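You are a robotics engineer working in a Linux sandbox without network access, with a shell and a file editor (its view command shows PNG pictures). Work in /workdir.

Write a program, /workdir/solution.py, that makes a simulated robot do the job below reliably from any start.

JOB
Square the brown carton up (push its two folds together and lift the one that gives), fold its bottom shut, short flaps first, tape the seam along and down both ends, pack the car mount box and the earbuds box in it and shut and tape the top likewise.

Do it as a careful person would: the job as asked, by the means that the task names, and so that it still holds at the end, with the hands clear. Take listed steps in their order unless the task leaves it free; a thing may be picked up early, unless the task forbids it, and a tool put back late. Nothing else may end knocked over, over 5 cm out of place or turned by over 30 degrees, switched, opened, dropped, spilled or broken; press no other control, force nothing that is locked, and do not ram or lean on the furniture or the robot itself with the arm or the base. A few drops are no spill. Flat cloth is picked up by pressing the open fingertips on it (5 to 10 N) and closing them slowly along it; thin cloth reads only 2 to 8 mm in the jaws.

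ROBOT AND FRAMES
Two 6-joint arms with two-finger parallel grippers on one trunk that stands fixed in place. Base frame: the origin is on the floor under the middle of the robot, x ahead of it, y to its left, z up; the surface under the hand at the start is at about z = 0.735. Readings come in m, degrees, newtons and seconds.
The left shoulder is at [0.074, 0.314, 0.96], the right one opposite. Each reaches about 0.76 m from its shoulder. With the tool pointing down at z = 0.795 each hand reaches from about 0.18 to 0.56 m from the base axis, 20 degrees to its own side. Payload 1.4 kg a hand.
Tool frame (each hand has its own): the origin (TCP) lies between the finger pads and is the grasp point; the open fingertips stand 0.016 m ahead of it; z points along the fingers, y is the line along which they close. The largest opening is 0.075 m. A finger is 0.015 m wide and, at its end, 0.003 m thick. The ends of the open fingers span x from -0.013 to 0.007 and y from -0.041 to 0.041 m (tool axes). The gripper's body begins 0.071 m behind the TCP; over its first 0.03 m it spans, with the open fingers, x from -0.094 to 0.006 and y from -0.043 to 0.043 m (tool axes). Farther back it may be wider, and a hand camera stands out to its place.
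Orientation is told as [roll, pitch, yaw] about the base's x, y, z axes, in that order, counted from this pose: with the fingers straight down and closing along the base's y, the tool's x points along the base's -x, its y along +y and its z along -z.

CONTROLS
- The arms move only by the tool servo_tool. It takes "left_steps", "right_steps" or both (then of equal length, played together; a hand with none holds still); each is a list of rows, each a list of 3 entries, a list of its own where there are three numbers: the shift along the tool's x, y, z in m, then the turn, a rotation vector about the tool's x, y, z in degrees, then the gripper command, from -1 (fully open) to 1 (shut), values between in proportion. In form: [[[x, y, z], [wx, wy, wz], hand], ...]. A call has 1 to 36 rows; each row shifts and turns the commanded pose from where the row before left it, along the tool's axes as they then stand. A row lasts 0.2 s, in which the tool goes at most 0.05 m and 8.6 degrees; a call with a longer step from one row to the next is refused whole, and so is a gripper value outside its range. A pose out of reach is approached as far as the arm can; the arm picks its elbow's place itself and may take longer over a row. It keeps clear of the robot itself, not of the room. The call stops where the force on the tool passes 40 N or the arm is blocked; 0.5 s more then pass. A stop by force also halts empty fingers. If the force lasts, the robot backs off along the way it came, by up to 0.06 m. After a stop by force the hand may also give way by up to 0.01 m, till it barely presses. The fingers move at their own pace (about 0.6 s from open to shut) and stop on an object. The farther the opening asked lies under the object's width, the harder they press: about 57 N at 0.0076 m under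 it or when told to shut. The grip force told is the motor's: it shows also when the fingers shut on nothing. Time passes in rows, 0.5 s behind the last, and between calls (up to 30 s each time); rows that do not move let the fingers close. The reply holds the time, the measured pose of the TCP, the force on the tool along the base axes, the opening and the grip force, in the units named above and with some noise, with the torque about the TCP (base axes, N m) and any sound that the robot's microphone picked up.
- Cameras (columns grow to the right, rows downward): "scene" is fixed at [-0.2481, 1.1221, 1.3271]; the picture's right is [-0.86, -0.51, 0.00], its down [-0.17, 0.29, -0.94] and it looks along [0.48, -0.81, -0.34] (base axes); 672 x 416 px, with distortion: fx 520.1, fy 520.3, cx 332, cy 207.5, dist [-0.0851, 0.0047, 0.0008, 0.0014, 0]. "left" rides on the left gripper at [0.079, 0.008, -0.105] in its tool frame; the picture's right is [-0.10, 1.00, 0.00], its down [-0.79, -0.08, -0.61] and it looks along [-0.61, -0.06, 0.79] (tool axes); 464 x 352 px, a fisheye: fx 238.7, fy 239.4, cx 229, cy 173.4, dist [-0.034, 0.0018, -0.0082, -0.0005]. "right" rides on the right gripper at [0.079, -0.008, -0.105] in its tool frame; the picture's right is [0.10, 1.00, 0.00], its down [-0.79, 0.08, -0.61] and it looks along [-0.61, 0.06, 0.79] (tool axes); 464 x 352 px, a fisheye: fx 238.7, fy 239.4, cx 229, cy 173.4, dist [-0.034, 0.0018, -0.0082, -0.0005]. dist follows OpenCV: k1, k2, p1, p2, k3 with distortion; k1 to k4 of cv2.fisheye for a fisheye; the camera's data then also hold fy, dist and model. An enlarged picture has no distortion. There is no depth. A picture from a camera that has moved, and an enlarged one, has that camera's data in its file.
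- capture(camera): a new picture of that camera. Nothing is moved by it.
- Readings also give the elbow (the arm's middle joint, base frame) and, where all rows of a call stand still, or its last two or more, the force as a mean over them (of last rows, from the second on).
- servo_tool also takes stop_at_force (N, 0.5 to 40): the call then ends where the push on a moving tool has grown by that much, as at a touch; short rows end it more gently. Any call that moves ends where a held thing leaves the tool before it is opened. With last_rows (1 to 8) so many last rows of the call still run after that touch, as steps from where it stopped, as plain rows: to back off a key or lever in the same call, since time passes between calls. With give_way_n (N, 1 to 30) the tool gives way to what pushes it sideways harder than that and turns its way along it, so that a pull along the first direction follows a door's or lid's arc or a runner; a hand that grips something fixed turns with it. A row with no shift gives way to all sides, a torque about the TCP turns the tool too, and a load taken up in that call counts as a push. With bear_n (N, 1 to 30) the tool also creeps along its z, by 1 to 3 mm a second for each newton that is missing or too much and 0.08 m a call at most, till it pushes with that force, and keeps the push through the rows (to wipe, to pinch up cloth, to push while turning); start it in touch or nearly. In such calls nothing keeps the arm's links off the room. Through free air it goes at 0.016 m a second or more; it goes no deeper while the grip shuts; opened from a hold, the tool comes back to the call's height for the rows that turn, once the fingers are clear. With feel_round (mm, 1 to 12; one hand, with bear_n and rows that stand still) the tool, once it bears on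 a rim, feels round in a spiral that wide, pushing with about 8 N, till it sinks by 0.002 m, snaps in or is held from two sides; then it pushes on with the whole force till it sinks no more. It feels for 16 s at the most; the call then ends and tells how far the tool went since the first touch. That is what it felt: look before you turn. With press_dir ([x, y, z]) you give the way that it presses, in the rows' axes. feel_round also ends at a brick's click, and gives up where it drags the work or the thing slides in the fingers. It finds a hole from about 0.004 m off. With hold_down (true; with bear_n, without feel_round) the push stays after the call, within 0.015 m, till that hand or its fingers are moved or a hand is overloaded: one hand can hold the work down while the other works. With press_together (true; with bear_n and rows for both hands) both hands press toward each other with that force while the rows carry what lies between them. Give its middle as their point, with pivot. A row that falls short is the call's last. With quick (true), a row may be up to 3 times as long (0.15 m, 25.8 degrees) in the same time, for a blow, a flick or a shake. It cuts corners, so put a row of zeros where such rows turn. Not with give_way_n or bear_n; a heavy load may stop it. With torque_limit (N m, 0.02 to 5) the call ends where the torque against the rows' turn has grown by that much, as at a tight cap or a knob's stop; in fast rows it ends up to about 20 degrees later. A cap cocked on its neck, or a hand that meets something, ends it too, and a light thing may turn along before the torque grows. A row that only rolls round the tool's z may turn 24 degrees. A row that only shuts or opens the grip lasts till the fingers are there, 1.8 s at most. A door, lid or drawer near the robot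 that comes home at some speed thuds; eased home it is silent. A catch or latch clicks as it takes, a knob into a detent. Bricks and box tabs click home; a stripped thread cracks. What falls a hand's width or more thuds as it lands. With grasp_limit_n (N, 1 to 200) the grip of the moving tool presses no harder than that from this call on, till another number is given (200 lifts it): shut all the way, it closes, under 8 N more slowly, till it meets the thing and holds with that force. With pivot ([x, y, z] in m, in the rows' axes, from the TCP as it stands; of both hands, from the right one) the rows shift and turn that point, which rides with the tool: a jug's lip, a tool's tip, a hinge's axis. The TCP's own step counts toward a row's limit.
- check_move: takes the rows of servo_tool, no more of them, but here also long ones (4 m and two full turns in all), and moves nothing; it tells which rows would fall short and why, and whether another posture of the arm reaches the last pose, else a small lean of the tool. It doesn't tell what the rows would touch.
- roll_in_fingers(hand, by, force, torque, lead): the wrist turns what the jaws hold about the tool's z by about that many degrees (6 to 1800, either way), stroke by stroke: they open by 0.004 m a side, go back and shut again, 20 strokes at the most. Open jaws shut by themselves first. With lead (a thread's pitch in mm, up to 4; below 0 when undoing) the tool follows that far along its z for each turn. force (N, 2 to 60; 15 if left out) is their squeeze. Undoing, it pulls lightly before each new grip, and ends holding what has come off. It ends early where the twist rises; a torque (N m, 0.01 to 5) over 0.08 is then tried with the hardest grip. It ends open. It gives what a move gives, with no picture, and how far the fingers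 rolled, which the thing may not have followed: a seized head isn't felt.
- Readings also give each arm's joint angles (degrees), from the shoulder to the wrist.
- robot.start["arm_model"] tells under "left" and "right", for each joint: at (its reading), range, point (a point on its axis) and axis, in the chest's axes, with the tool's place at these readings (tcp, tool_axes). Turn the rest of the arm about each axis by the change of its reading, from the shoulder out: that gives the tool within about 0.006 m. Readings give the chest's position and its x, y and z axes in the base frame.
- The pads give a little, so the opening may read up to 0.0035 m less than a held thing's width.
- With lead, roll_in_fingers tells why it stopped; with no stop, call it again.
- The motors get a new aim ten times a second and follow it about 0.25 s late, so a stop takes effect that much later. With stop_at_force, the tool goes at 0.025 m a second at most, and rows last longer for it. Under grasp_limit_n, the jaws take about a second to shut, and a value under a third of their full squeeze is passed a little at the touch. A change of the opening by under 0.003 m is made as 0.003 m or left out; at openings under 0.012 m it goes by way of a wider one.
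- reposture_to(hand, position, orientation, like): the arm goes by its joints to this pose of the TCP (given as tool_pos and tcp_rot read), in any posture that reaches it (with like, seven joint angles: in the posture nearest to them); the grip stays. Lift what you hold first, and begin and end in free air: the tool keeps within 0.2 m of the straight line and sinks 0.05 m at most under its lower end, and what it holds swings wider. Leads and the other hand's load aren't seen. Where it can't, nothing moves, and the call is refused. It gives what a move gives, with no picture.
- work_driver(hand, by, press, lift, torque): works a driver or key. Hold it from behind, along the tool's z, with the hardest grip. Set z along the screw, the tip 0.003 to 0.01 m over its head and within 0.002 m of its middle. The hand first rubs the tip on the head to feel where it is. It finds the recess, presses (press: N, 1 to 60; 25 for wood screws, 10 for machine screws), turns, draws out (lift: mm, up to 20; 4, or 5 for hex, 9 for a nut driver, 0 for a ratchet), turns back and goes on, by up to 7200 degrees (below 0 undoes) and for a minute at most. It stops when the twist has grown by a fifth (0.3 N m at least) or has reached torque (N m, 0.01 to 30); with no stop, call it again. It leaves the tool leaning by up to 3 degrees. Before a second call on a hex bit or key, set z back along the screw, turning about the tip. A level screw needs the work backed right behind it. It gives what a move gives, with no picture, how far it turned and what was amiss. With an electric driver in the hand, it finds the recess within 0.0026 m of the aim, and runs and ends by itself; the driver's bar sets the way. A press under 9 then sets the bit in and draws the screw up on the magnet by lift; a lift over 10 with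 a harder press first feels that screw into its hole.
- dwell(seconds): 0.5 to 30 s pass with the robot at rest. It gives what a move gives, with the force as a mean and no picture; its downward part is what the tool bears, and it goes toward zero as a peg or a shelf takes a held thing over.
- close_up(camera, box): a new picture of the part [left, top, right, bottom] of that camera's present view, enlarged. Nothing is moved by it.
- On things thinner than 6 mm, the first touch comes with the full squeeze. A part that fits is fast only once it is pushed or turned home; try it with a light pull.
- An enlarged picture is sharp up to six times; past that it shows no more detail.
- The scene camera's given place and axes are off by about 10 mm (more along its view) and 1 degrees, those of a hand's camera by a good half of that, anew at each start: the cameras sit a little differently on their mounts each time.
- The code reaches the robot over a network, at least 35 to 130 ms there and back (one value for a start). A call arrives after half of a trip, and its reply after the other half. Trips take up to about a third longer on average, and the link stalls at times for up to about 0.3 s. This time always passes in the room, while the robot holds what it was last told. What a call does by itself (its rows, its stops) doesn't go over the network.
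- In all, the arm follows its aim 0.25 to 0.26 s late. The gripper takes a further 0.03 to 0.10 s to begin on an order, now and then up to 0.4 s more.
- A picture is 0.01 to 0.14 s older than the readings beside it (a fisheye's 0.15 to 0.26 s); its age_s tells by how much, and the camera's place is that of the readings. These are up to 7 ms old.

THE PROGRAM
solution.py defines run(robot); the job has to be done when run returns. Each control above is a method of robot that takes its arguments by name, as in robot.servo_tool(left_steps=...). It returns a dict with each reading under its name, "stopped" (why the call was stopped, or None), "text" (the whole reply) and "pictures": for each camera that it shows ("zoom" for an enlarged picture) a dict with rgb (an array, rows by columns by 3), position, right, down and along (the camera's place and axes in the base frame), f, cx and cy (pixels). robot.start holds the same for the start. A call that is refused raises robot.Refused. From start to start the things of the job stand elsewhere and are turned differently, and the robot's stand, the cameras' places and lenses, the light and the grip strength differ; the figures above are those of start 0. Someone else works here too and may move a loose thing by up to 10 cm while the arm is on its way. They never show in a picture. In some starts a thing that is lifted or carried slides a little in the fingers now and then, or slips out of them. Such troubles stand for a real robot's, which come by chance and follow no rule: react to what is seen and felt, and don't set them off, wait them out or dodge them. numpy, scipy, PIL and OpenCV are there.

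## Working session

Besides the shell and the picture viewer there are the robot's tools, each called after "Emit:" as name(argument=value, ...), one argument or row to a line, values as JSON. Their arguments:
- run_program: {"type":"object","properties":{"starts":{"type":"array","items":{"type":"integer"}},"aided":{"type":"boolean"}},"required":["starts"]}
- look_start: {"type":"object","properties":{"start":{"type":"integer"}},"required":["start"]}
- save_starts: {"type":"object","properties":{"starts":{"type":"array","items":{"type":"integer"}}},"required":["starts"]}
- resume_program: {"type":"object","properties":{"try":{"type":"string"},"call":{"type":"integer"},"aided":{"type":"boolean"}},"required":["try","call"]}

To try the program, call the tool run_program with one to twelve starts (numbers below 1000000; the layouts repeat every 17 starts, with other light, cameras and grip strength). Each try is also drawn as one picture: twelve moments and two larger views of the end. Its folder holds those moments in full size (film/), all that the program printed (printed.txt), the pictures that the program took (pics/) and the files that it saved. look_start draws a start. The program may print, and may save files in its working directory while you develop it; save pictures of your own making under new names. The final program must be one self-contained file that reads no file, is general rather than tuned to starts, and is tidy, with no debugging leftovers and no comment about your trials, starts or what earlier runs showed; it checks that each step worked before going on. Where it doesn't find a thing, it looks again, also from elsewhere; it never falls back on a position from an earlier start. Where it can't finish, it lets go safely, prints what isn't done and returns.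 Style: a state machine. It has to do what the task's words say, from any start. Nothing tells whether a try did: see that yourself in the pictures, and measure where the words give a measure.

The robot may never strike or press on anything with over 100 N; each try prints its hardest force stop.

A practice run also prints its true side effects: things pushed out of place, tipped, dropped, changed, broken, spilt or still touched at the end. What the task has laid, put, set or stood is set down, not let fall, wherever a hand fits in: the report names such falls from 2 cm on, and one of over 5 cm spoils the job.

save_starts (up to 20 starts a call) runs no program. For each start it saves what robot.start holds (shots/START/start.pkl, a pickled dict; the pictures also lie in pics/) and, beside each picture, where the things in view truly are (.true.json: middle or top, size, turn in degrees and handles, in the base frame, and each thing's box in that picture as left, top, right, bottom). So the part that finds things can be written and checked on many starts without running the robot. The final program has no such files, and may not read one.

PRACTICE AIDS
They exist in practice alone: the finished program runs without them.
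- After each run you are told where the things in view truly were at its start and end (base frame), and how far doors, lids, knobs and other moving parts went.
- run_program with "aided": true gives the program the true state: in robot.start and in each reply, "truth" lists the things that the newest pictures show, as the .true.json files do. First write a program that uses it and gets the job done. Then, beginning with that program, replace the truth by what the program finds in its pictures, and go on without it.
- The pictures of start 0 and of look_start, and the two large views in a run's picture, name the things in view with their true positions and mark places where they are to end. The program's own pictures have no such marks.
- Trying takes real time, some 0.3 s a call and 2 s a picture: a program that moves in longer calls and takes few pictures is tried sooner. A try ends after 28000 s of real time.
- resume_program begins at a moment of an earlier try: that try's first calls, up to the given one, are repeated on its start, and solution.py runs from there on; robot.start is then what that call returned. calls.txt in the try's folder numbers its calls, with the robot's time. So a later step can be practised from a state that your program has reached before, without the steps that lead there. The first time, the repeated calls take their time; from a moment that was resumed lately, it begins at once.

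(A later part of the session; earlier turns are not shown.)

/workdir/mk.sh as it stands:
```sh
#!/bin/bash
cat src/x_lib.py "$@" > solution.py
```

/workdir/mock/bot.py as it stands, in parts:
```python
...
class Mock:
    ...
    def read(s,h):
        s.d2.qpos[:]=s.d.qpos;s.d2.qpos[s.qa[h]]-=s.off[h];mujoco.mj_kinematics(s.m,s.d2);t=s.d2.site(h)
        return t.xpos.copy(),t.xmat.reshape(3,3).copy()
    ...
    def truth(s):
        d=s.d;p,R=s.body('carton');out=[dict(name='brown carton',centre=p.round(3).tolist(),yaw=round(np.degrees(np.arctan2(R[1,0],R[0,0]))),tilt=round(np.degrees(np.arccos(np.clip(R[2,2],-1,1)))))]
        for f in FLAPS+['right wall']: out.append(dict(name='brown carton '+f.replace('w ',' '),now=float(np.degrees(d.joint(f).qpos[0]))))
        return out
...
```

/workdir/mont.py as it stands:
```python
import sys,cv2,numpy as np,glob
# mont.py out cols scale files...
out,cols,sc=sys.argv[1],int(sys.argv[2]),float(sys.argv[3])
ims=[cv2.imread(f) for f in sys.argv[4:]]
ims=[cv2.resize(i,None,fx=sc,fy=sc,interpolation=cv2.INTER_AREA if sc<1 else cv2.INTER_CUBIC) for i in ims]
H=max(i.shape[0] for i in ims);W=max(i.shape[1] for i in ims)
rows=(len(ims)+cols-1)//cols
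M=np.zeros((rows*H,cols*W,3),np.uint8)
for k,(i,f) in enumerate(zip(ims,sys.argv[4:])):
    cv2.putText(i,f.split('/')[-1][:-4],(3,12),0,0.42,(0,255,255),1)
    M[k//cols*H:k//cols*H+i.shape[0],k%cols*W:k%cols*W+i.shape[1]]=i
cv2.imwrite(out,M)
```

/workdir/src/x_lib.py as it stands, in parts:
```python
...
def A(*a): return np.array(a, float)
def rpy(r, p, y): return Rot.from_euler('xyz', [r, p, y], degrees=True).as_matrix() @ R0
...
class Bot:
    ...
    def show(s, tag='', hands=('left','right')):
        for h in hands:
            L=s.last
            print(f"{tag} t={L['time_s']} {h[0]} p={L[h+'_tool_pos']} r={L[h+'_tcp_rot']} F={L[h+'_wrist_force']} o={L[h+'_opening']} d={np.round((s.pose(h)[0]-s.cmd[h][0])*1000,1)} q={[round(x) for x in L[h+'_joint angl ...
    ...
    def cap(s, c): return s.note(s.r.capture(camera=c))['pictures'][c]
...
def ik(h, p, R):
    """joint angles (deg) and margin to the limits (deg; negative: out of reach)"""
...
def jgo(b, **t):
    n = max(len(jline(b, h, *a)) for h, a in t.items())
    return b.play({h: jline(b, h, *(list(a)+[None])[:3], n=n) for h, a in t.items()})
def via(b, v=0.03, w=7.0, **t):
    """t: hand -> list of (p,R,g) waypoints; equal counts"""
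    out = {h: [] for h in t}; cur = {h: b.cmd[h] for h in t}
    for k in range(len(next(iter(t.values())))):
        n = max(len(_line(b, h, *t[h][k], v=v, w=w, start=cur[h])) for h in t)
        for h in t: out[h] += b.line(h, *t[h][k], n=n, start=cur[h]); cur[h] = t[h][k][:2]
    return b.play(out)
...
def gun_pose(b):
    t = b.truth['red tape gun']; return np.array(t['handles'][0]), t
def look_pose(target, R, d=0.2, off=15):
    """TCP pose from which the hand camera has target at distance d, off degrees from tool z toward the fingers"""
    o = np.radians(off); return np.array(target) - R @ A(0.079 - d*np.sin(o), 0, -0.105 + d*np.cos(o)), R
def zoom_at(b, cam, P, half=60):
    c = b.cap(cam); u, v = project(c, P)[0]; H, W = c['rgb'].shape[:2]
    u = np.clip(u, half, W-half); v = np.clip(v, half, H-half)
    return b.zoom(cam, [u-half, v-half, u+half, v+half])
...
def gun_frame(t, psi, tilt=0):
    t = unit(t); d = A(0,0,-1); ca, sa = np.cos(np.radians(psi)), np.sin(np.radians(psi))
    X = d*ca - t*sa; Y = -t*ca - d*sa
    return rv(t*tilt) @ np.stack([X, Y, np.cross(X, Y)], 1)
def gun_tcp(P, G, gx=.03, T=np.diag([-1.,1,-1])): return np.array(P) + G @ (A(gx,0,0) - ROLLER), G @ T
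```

View /workdir/v/a.png

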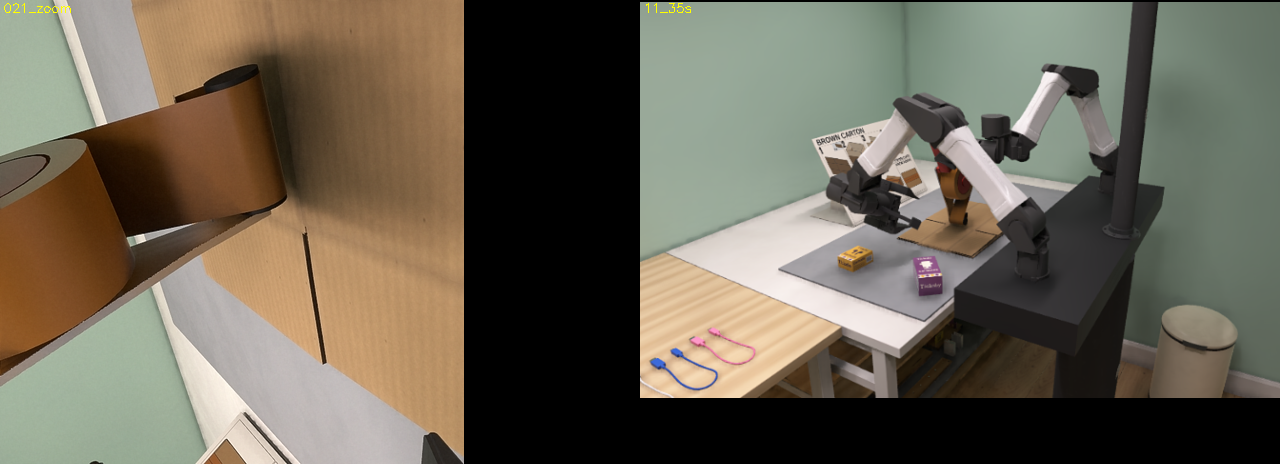

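```bash
cd /workdir; cat > src/e9.py <<'E'
T2=np.diag([1.,-1,-1])
def run(robot):
    b = Bot(robot); b.grip['right']=1
    def G(y,z,psi): return (*gun_tcp(A(.48,y,z),gun_frame(A(0,1,0),psi,0),T=T2),1)
    def look(tag,y,z):
        b.show(tag,['right']); print('   ',b.last['right_torque'], [k for k in b.last if 'sound' in k])
        zoom_at(b,'left',A(.46,y,z),85); t=gun_pose(b)[1]; print('   ',b.truth['brown carton']['centre'],t['tilt'],t['foot_top_z'],[k for k in b.truth if 'tape' in k])
    jgo(b,left=(*look_pose(A(.46,-.01,.77),rpy(-60,25,0),.30,16),-1))
    via(b,v=.01,right=[G(-.04,.765,25)]); look('down',-.03,.77)
    via(b,v=.01,right=[G(.03,.765,25)]); look('drawn',0,.77)
    via(b,v=.01,right=[G(.03,.73,25)]); look('harder',0,.77)
    via(b,v=.01,right=[G(.07,.73,25)]); look('drawn',0.02,.77)
    via(b,v=.01,right=[G(.08,.84,25)]); look('lifted',0.02,.78)
    b.cap('scene')
E
./mk.sh src/e9.py; python3 - <<'E'
exec(open('/workdir/src/x_lib.py').read())
for R in (rpy(-60,25,0),rpy(-60,0,-25),rpy(-60,0,25)):
  P=look_pose(A(.46,-.01,.77),R,.30,16); print('   L',P[0],ik('left',*P))
E
```

```text
   L [0.4954 0.1488 0.8547] (array([  0.8047,  87.8896,  13.7608, 102.0713,  29.668 ,   1.4736]), np.float64(-15.390918743361437))
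   L [0.5238 0.1355 0.8617] (array([  5.3211,  85.2291,  13.7608, 111.2637,  35.3686, -35.5752]), np.float64(-69.97350775829982))
   L [0.3895 0.1324 0.8617] (array([  3.4325,  20.9695, 136.9923, -17.4732,  40.3977,  47.2782]), np.float64(38.00766317369454))
```

```bash
cd /workdir; sed -i 's/rpy(-60,25,0)/rpy(-60,0,30)/' src/e9.py; ./mk.sh src/e9.py
```

```text
(no output)
```

Emit:
resume_program(
  try="016_start0",
  call=16,
  aided=true,
)

```text
start 0: the program ran to its end; ended at 48 s after 17 calls; force stops 0; side effects: tape gun is still touched; picture: runs/017_start0/film.png
truly, at the start (base frame, m): brown carton middle [0.435, -0.01, 0.743], turned -90.0 degrees; car mount box middle [0.335, 0.272, 0.765], turned -138.0 degrees; brown carton inside top [0.39, -0.01, 0.819], turned -90.0 degrees; earbuds box middle [0.555, 0.281, 0.757], turned 176.0 degrees; red tape gun middle [0.479, -0.436, 0.77], turned 10.0 degrees; brown carton right bottom flap middle [0.35, -0.196, 0.745], turned to -0.0 degrees (shut 90.0, open 0.0); brown carton back bottom flap middle [0.346, -0.16, 0.752], turned to 0.0 degrees (shut 90.0, open 0.0); short pink lead middle [0.519, 0.688, 0.737]; brown carton back wall middle [0.435, -0.16, 0.752], turned to 178.0 degrees (shut 90.0, open 0.0); short blue lead middle [0.519, 0.773, 0.737]; narrow pink plug middle [0.602, 0.669, 0.739], turned -90.0 degrees; brown carton back top flap middle [0.524, -0.16, 0.752], turned to 0.0 degrees (shut 90.0, open 0.0); wide pink plug middle [0.601, 0.709, 0.739], turned -90.0 degrees; short white lead middle [0.519, 0.858, 0.737]; narrow blue plug middle [0.602, 0.754, 0.739], turned -90.0 degrees; wide blue plug middle [0.601, 0.794, 0.739], turned -90.0 degrees
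truly, at the end (base frame, m): brown carton middle [0.435, -0.01, 0.743], turned -90.0 degrees; car mount box middle [0.335, 0.272, 0.765], turned -138.0 degrees; brown carton inside top [0.39, -0.01, 0.819], turned -90.0 degrees; earbuds box middle [0.555, 0.281, 0.757], turned 176.0 degrees; red tape gun middle [0.463, 0.085, 0.966], turned -95.0 degrees; brown carton left bottom flap middle [0.35, 0.025, 0.749], turned to 0.0 degrees (shut 90.0, open 0.0); brown carton left wall middle [0.435, 0.025, 0.749], turned to 2.0 degrees (shut 90.0, open 0.0); brown carton front bottom flap middle [0.346, -0.01, 0.743], turned to 0.0 degrees (shut 90.0, open 0.0); brown carton left top flap middle [0.52, 0.025, 0.749], turned to 0.0 degrees (shut 90.0, open 0.0); brown carton front top flap middle [0.523, -0.01, 0.743], turned to 0.0 degrees (shut 90.0, open 0.0); packing board middle [0.485, -0.085, 0.738], turned -90.0 degrees; brown carton back bottom flap middle [0.346, -0.16, 0.752], turned to 0.0 degrees (shut 90.0, open 0.0); brown carton back wall middle [0.435, -0.16, 0.752], turned to 178.0 degrees (shut 90.0, open 0.0); brown carton back top flap middle [0.524, -0.16, 0.752], turned to 0.0 degrees (shut 90.0, open 0.0)
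truly, parts that move: brown carton right bottom flap turns from 90 (shut) to 0 (open) degrees: -0 at the start, -0 to -0 on the way, 0 at the end; brown carton back bottom flap turns from 90 (shut) to 0 (open) degrees: 0 at the start, 0 to 0 on the way, 0 at the end; brown carton back wall turns from 90 (shut) to 0 (open) degrees: 178 at the start, 178 to 178 on the way, 178 at the end; brown carton back top flap turns from 90 (shut) to 0 (open) degrees: 0 at the start, 0 to 0 on the way, 0 at the end; brown carton left wall turns from 90 (shut) to 0 (open) degrees: 2 at the start, 2 to 2 on the way, 2 at the end; brown carton left bottom flap turns from 90 (shut) to 0 (open) degrees: 0 at the start, 0 to 0 on the way, 0 at the end; brown carton left top flap turns from 90 (shut) to 0 (open) degrees: 0 at the start, 0 to 0 on the way, 0 at the end; brown carton front bottom flap turns from 90 (shut) to 0 (open) degrees: 0 at the start, 0 to 0 on the way, 0 at the end
down t=38.1 r p=[0.4822, 0.0115, 0.9608] r=[-92.0, -65.4, 91.7] F=[-1.2, -2.2, -1.1] o=0.0218 d=[2.2 0.5 6.1] q=[52, 34, 0, 116, -61, 142, -26] 
    [0.15, 0.05, 0.02] []
    [0.435, -0.01, 0.743] 90 [0.749, 1.081] ['red tape gun']
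drawn t=40.4 r p=[0.4841, 0.0777, 0.962] r=[-93.5, -65.8, 92.5] F=[-2.7, -5.8, -1.9] o=0.0218 d=[ 4.1 -3.3  7.3] q=[57, 44, 0, 99, -55, 148, -26] 
    [0.35, -0.08, 0.07] []
    [0.435, -0.01, 0.743] 90 [0.748, 1.079] ['red tape gun']
harder t=42.1 r p=[0.4897, 0.0835, 0.9633] r=[-102.6, -68.2, 100.8] F=[-1.7, -2.0, 4.4] o=0.0218 d=[ 9.7  2.5 43.6] q=[57, 47, 0, 97, -62, 148, -29] 
    [-0.13, 0.2, -0.06] []
    [0.435, -0.01, 0.743] 93 [0.746, 1.079] ['red tape gun']
drawn t=44.0 r p=[0.4915, 0.1236, 0.9629] r=[-103.4, -68.3, 102.2] F=[-0.5, -4.9, 2.9] o=0.0218 d=[11.5  2.6 43.2] q=[59, 53, 0, 85, -58, 149, -29] 
    [-0.06, 0.03, 0.01] []
    [0.435, -0.01, 0.743] 93 [0.745, 1.078] ['red tape gun']
lifted t=47.4 r p=[0.4858, 0.1304, 1.0152] r=[-91.4, -63.0, 90.6] F=[0.1, 0.4, -5.9] o=0.0218 d=[  5.8  -0.6 -14.5] q=[60, 47, 0, 78, -36, 151, -28] 
    [0.28, -0.07, 0.04] []
    [0.435, -0.01, 0.743] 89 [0.8, 1.132] ['red tape gun']
```

```bash
cd /workdir; python3 mont.py v/a.png 3 1 runs/017_start0/pics/*zoom.png
```

```text
(no output)
```

View /workdir/v/a.png

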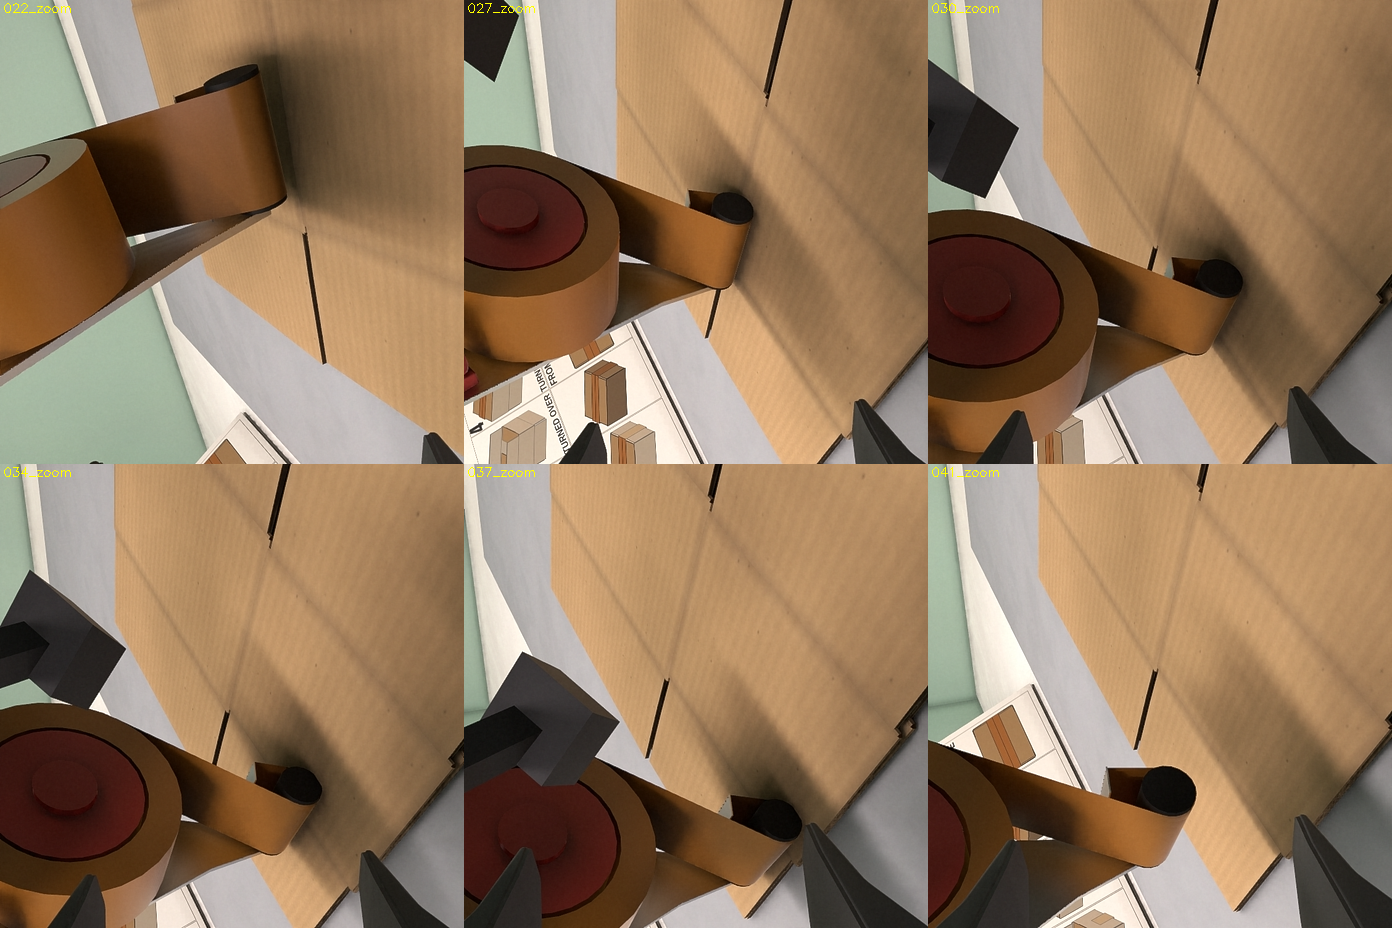

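```bash
cd /workdir; cat > src/e9.py <<'E'
T2=np.diag([1.,-1,-1])
def run(robot):
    b = Bot(robot); b.grip['right']=1
    def G(y,z,psi,tl=0): return (*gun_tcp(A(.50,y,z),gun_frame(A(0,1,0),psi,tl),T=T2),1)
    def look(tag,y,z):
        zoom_at(b,'left',A(.48,y,z),85); t=gun_pose(b)[1]; print('   ',b.truth['brown carton']['centre'],t['tilt'],t['foot_top_z'],[k for k in b.truth if 'tape' in k])
    jgo(b,left=(*look_pose(A(.48,0.0,.77),rpy(-55,0,25),.36,16),-1))
    for psi,z,tl in ((0,.72,-4),(-15,.72,-4),(-27,.73,-3),(50,.70,-4),(25,.67,-9)):
        via(b,v=.02,right=[G(-.03,.82,psi)])
        via(b,v=.01,right=[G(-.03,z,psi,tl)]*3); b.show('down%d'%psi,['right'])
        via(b,v=.008,right=[G(.05,z,psi,tl)]); b.show('drawn',['right']); look('',0,.77)
        if b.last['stopped']: break
    via(b,v=.01,right=[G(.06,.84,25)]); look('lifted',0.02,.78)
E
./mk.sh src/e9.py; python3 - <<'E'
exec(open('/workdir/src/x_lib.py').read())
T2=np.diag([1.,-1,-1])
for psi,z,tl in ((0,.72,-4),(-15,.72,-4),(-27,.73,-3),(50,.70,-4),(25,.67,-9)):
  for y in (-.03,.05):
    p=gun_tcp(A(.5,y,z),gun_frame(A(0,1,0),psi,tl),T=T2); print(p[0],p[1][:,2],ik('right',*p))
P=look_pose(A(.48,0.0,.77),rpy(-55,0,25),.36,16); print('   L',P[0],ik('left',*P))
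E
```

```text
[ 0.4865 -0.064   0.913 ] [0.9976 0.     0.0698] (array([ 42.5012,  36.8992, 134.2113, -86.5286, 132.3734,  -3.6575]), np.float64(1.471390437807031))
[0.4865 0.016  0.913 ] [0.9976 0.     0.0698] (array([ 50.8202,  43.4249, 118.6135, -78.3546, 140.6493,  -4.8921]), np.float64(9.645402972407254))
[ 0.4876 -0.1129  0.8977] [0.9976 0.     0.0698] (array([ 34.1796,  37.9885, 142.8283, -95.6484, 124.0849,  12.2879]), np.float64(-7.64835628304894))
[ 0.4876 -0.0329  0.8977] [0.9976 0.     0.0698] (array([ 44.6628,  42.1508, 129.9907, -87.7564, 134.525 ,  11.0563]), np.float64(0.24355774928632457))
[ 0.4918 -0.1481  0.8868] [0.9986 0.     0.0523] (array([ 26.5742,  39.7237, 146.6999, -99.7772, 116.5349,  25.5004]), np.float64(-11.777175529437244))
[ 0.4918 -0.0681  0.8868] [0.9986 0.     0.0523] (array([ 38.7861,  42.243 , 136.1297, -92.2191, 128.723 ,  24.5917]), np.float64(-4.219099477267548))
[0.4895 0.0964 0.8501] [0.9976 0.     0.0698] (array([ 58.6858,  70.0253,  83.7894, -71.4775, 148.4571, -56.5413]), np.float64(16.52253511722442))
[0.4895 0.1764 0.8501] [0.9976 0.     0.0698] (array([ 62.8451,  84.8422,  49.4837, -53.0367, 152.5742, -57.7444]), np.float64(23.722928604711953))
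[0.4703 0.021  0.8574] [0.9877 0.     0.1564] (array([ 54.7667,  61.5117, 110.7802, -97.6436, 143.7799, -37.4886]), np.float64(-9.643628039361744))
[0.4703 0.101  0.8574] [0.9877 0.     0.1564] (array([ 60.2468,  69.1567,  89.2242, -86.0815, 149.0351, -40.3053]), np.float64(1.9184787763969382))
   L [0.3782 0.1704 0.9083] (array([ -2.3756,   9.5357, 131.2379,  10.4423,  40.8771,  36.0021]), np.float64(38.877089862896085))
```

```bash
cd /workdir; sed -i 's/((0,.72,-4),(-15,.72,-4),(-27,.73,-3),(50,.70,-4),(25,.67,-9))/((0,.72,4),(-15,.72,5),(-27,.72,7),(50,.70,4),(25,.67,9))/' src/e9.py; ./mk.sh src/e9.py
```

```text
(no output)
```

Emit:
resume_program(
  try="016_start0",
  call=16,
  aided=true,
)

```text
start 0: the program ran to its end; ended at 83 s after 29 calls; force stops 0; side effects: tape gun is still touched; picture: runs/018_start0/film.png
truly, at the start (base frame, m): brown carton middle [0.435, -0.01, 0.743], turned -90.0 degrees; car mount box middle [0.335, 0.272, 0.765], turned -138.0 degrees; brown carton inside top [0.39, -0.01, 0.819], turned -90.0 degrees; earbuds box middle [0.555, 0.281, 0.757], turned 176.0 degrees; red tape gun middle [0.479, -0.436, 0.77], turned 10.0 degrees; brown carton right bottom flap middle [0.35, -0.196, 0.745], turned to -0.0 degrees (shut 90.0, open 0.0); brown carton back bottom flap middle [0.346, -0.16, 0.752], turned to 0.0 degrees (shut 90.0, open 0.0); short pink lead middle [0.519, 0.688, 0.737]; brown carton back wall middle [0.435, -0.16, 0.752], turned to 178.0 degrees (shut 90.0, open 0.0); short blue lead middle [0.519, 0.773, 0.737]; narrow pink plug middle [0.602, 0.669, 0.739], turned -90.0 degrees; brown carton back top flap middle [0.524, -0.16, 0.752], turned to 0.0 degrees (shut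 90.0, open 0.0); wide pink plug middle [0.601, 0.709, 0.739], turned -90.0 degrees; short white lead middle [0.519, 0.858, 0.737]; narrow blue plug middle [0.602, 0.754, 0.739], turned -90.0 degrees; wide blue plug middle [0.601, 0.794, 0.739], turned -90.0 degrees
truly, at the end (base frame, m): brown carton middle [0.435, -0.01, 0.743], turned -90.0 degrees; car mount box middle [0.335, 0.272, 0.765], turned -138.0 degrees; brown carton inside top [0.39, -0.01, 0.819], turned -90.0 degrees; earbuds box middle [0.555, 0.281, 0.757], turned 176.0 degrees; red tape gun middle [0.468, -0.016, 1.021], turned -93.0 degrees; brown carton left bottom flap middle [0.35, 0.025, 0.749], turned to 0.0 degrees (shut 90.0, open 0.0); brown carton left wall middle [0.435, 0.025, 0.749], turned to 2.0 degrees (shut 90.0, open 0.0); brown carton front bottom flap middle [0.346, -0.01, 0.743], turned to 0.0 degrees (shut 90.0, open 0.0); brown carton left top flap middle [0.52, 0.025, 0.749], turned to 0.4 degrees (shut 90.0, open 0.0); brown carton front top flap middle [0.524, -0.01, 0.743], turned to -0.0 degrees (shut 90.0, open 0.0); packing board middle [0.485, -0.085, 0.738], turned -90.0 degrees; brown carton back bottom flap middle [0.346, -0.16, 0.752], turned to 0.0 degrees (shut 90.0, open 0.0); brown carton back wall middle [0.435, -0.16, 0.752], turned to 178.0 degrees (shut 90.0, open 0.0); brown carton back top flap middle [0.524, -0.16, 0.752], turned to 0.5 degrees (shut 90.0, open 0.0)
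truly, parts that move: brown carton right bottom flap turns from 90 (shut) to 0 (open) degrees: -0 at the start, -0 to -0 on the way, -0 at the end; brown carton back bottom flap turns from 90 (shut) to 0 (open) degrees: 0 at the start, 0 to 0 on the way, 0 at the end; brown carton back wall turns from 90 (shut) to 0 (open) degrees: 178 at the start, 178 to 178 on the way, 178 at the end; brown carton back top flap turns from 90 (shut) to 0 (open) degrees: 0 at the start, 0 to 0.5 on the way, 0.5 at the end; brown carton left wall turns from 90 (shut) to 0 (open) degrees: 2 at the start, 2 to 2 on the way, 2 at the end; brown carton left top flap turns from 90 (shut) to 0 (open) degrees: 0 at the start, 0 to 0.5 on the way, 0.4 at the end; brown carton front top flap turns from 90 (shut) to 0 (open) degrees: 0 at the start, 0 to 0.1 on the way, -0 at the end; brown carton left bottom flap turns from 90 (shut) to 0 (open) degrees: 0 at the start, 0 to 0 on the way, 0 at the end
down0 t=42.0 r p=[0.5202, -0.0586, 0.954] r=[114.4, -84.5, -115.2] F=[-2.6, -1.4, 2.6] o=0.0218 d=[ 6.7  5.4 41. ] q=[39, 30, 0, 127, -70, 130, 3] 
drawn t=44.6 r p=[0.5239, 0.0183, 0.9529] r=[103.7, -85.0, -104.3] F=[-2.2, -4.1, 1.3] o=0.0218 d=[10.4  2.3 39.9] q=[47, 38, 0, 111, -60, 138, 4] 
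    [0.435, -0.01, 0.743] 90 [0.736, 1.055] ['red tape gun']
down-15 t=50.4 r p=[0.5229, -0.1083, 0.9317] r=[90.3, -70.6, -91.0] F=[-2.3, -0.9, 2.0] o=0.0218 d=[ 7.4  4.6 34.3] q=[31, 29, 0, 135, -74, 122, 19] 
drawn t=53.0 r p=[0.525, -0.0319, 0.9305] r=[88.6, -70.7, -89.4] F=[-2.0, -2.6, 0.0] o=0.0218 d=[ 9.5  1.  33.1] q=[40, 34, 0, 123, -67, 131, 20] 
    [0.435, -0.01, 0.743] 89 [0.709, 1.041] ['red tape gun']
down-27 t=58.7 r p=[0.5271, -0.1439, 0.9069] r=[85.1, -59.0, -86.4] F=[-1.8, -0.1, 1.7] o=0.0218 d=[ 8.   4.2 31.1] q=[24, 31, 0, 139, -77, 115, 32] 
drawn t=61.4 r p=[0.5281, -0.0667, 0.9056] r=[84.8, -59.3, -85.9] F=[-1.2, -2.7, 0.0] o=0.0218 d=[ 9.   1.4 29.8] q=[35, 35, 0, 129, -71, 125, 32] 
    [0.435, -0.01, 0.743] 87 [0.69, 1.019] ['red tape gun']
down50 t=66.9 r p=[0.5121, 0.0954, 0.9343] r=[-91.8, -43.8, 89.6] F=[-1.8, -4.1, -0.5] o=0.0218 d=[ 1.6 -1.  84.2] q=[56, 56, 0, 83, -52, 148, -48] 
drawn t=67.7 r p=[0.5121, 0.0954, 0.9343] r=[-91.8, -43.8, 89.6] F=[-2.9, -2.7, -0.6] o=0.0218 d=[  1.6 -81.   84.2] q=[56, 56, 0, 83, -52, 148, -48] 
    [0.435, -0.01, 0.743] 91 [0.748, 1.056] ['red tape gun']
down25 t=75.3 r p=[0.5298, -0.0569, 0.9637] r=[-88.2, -68.3, 87.5] F=[-2.7, -0.9, 5.2] o=0.0218 d=[  0.1 -77.9 106.3] q=[41, 30, 0, 120, -59, 132, -21] 
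drawn t=78.1 r p=[0.5357, 0.0235, 0.9645] r=[-87.8, -68.2, 88.1] F=[-1.6, -3.0, 3.5] o=0.0218 d=[  6.  -77.5 107.1] q=[48, 39, 0, 102, -51, 138, -21] 
    [0.435, -0.01, 0.743] 88 [0.748, 1.081] ['red tape gun']
    [0.435, -0.01, 0.743] 90 [0.855, 1.187] ['red tape gun']
```

```bash
cd /workdir; python3 mont.py v/a.png 3 .9 $(ls runs/018_start0/pics/*zoom.png | tail -6)
```

```text
(no output)
```

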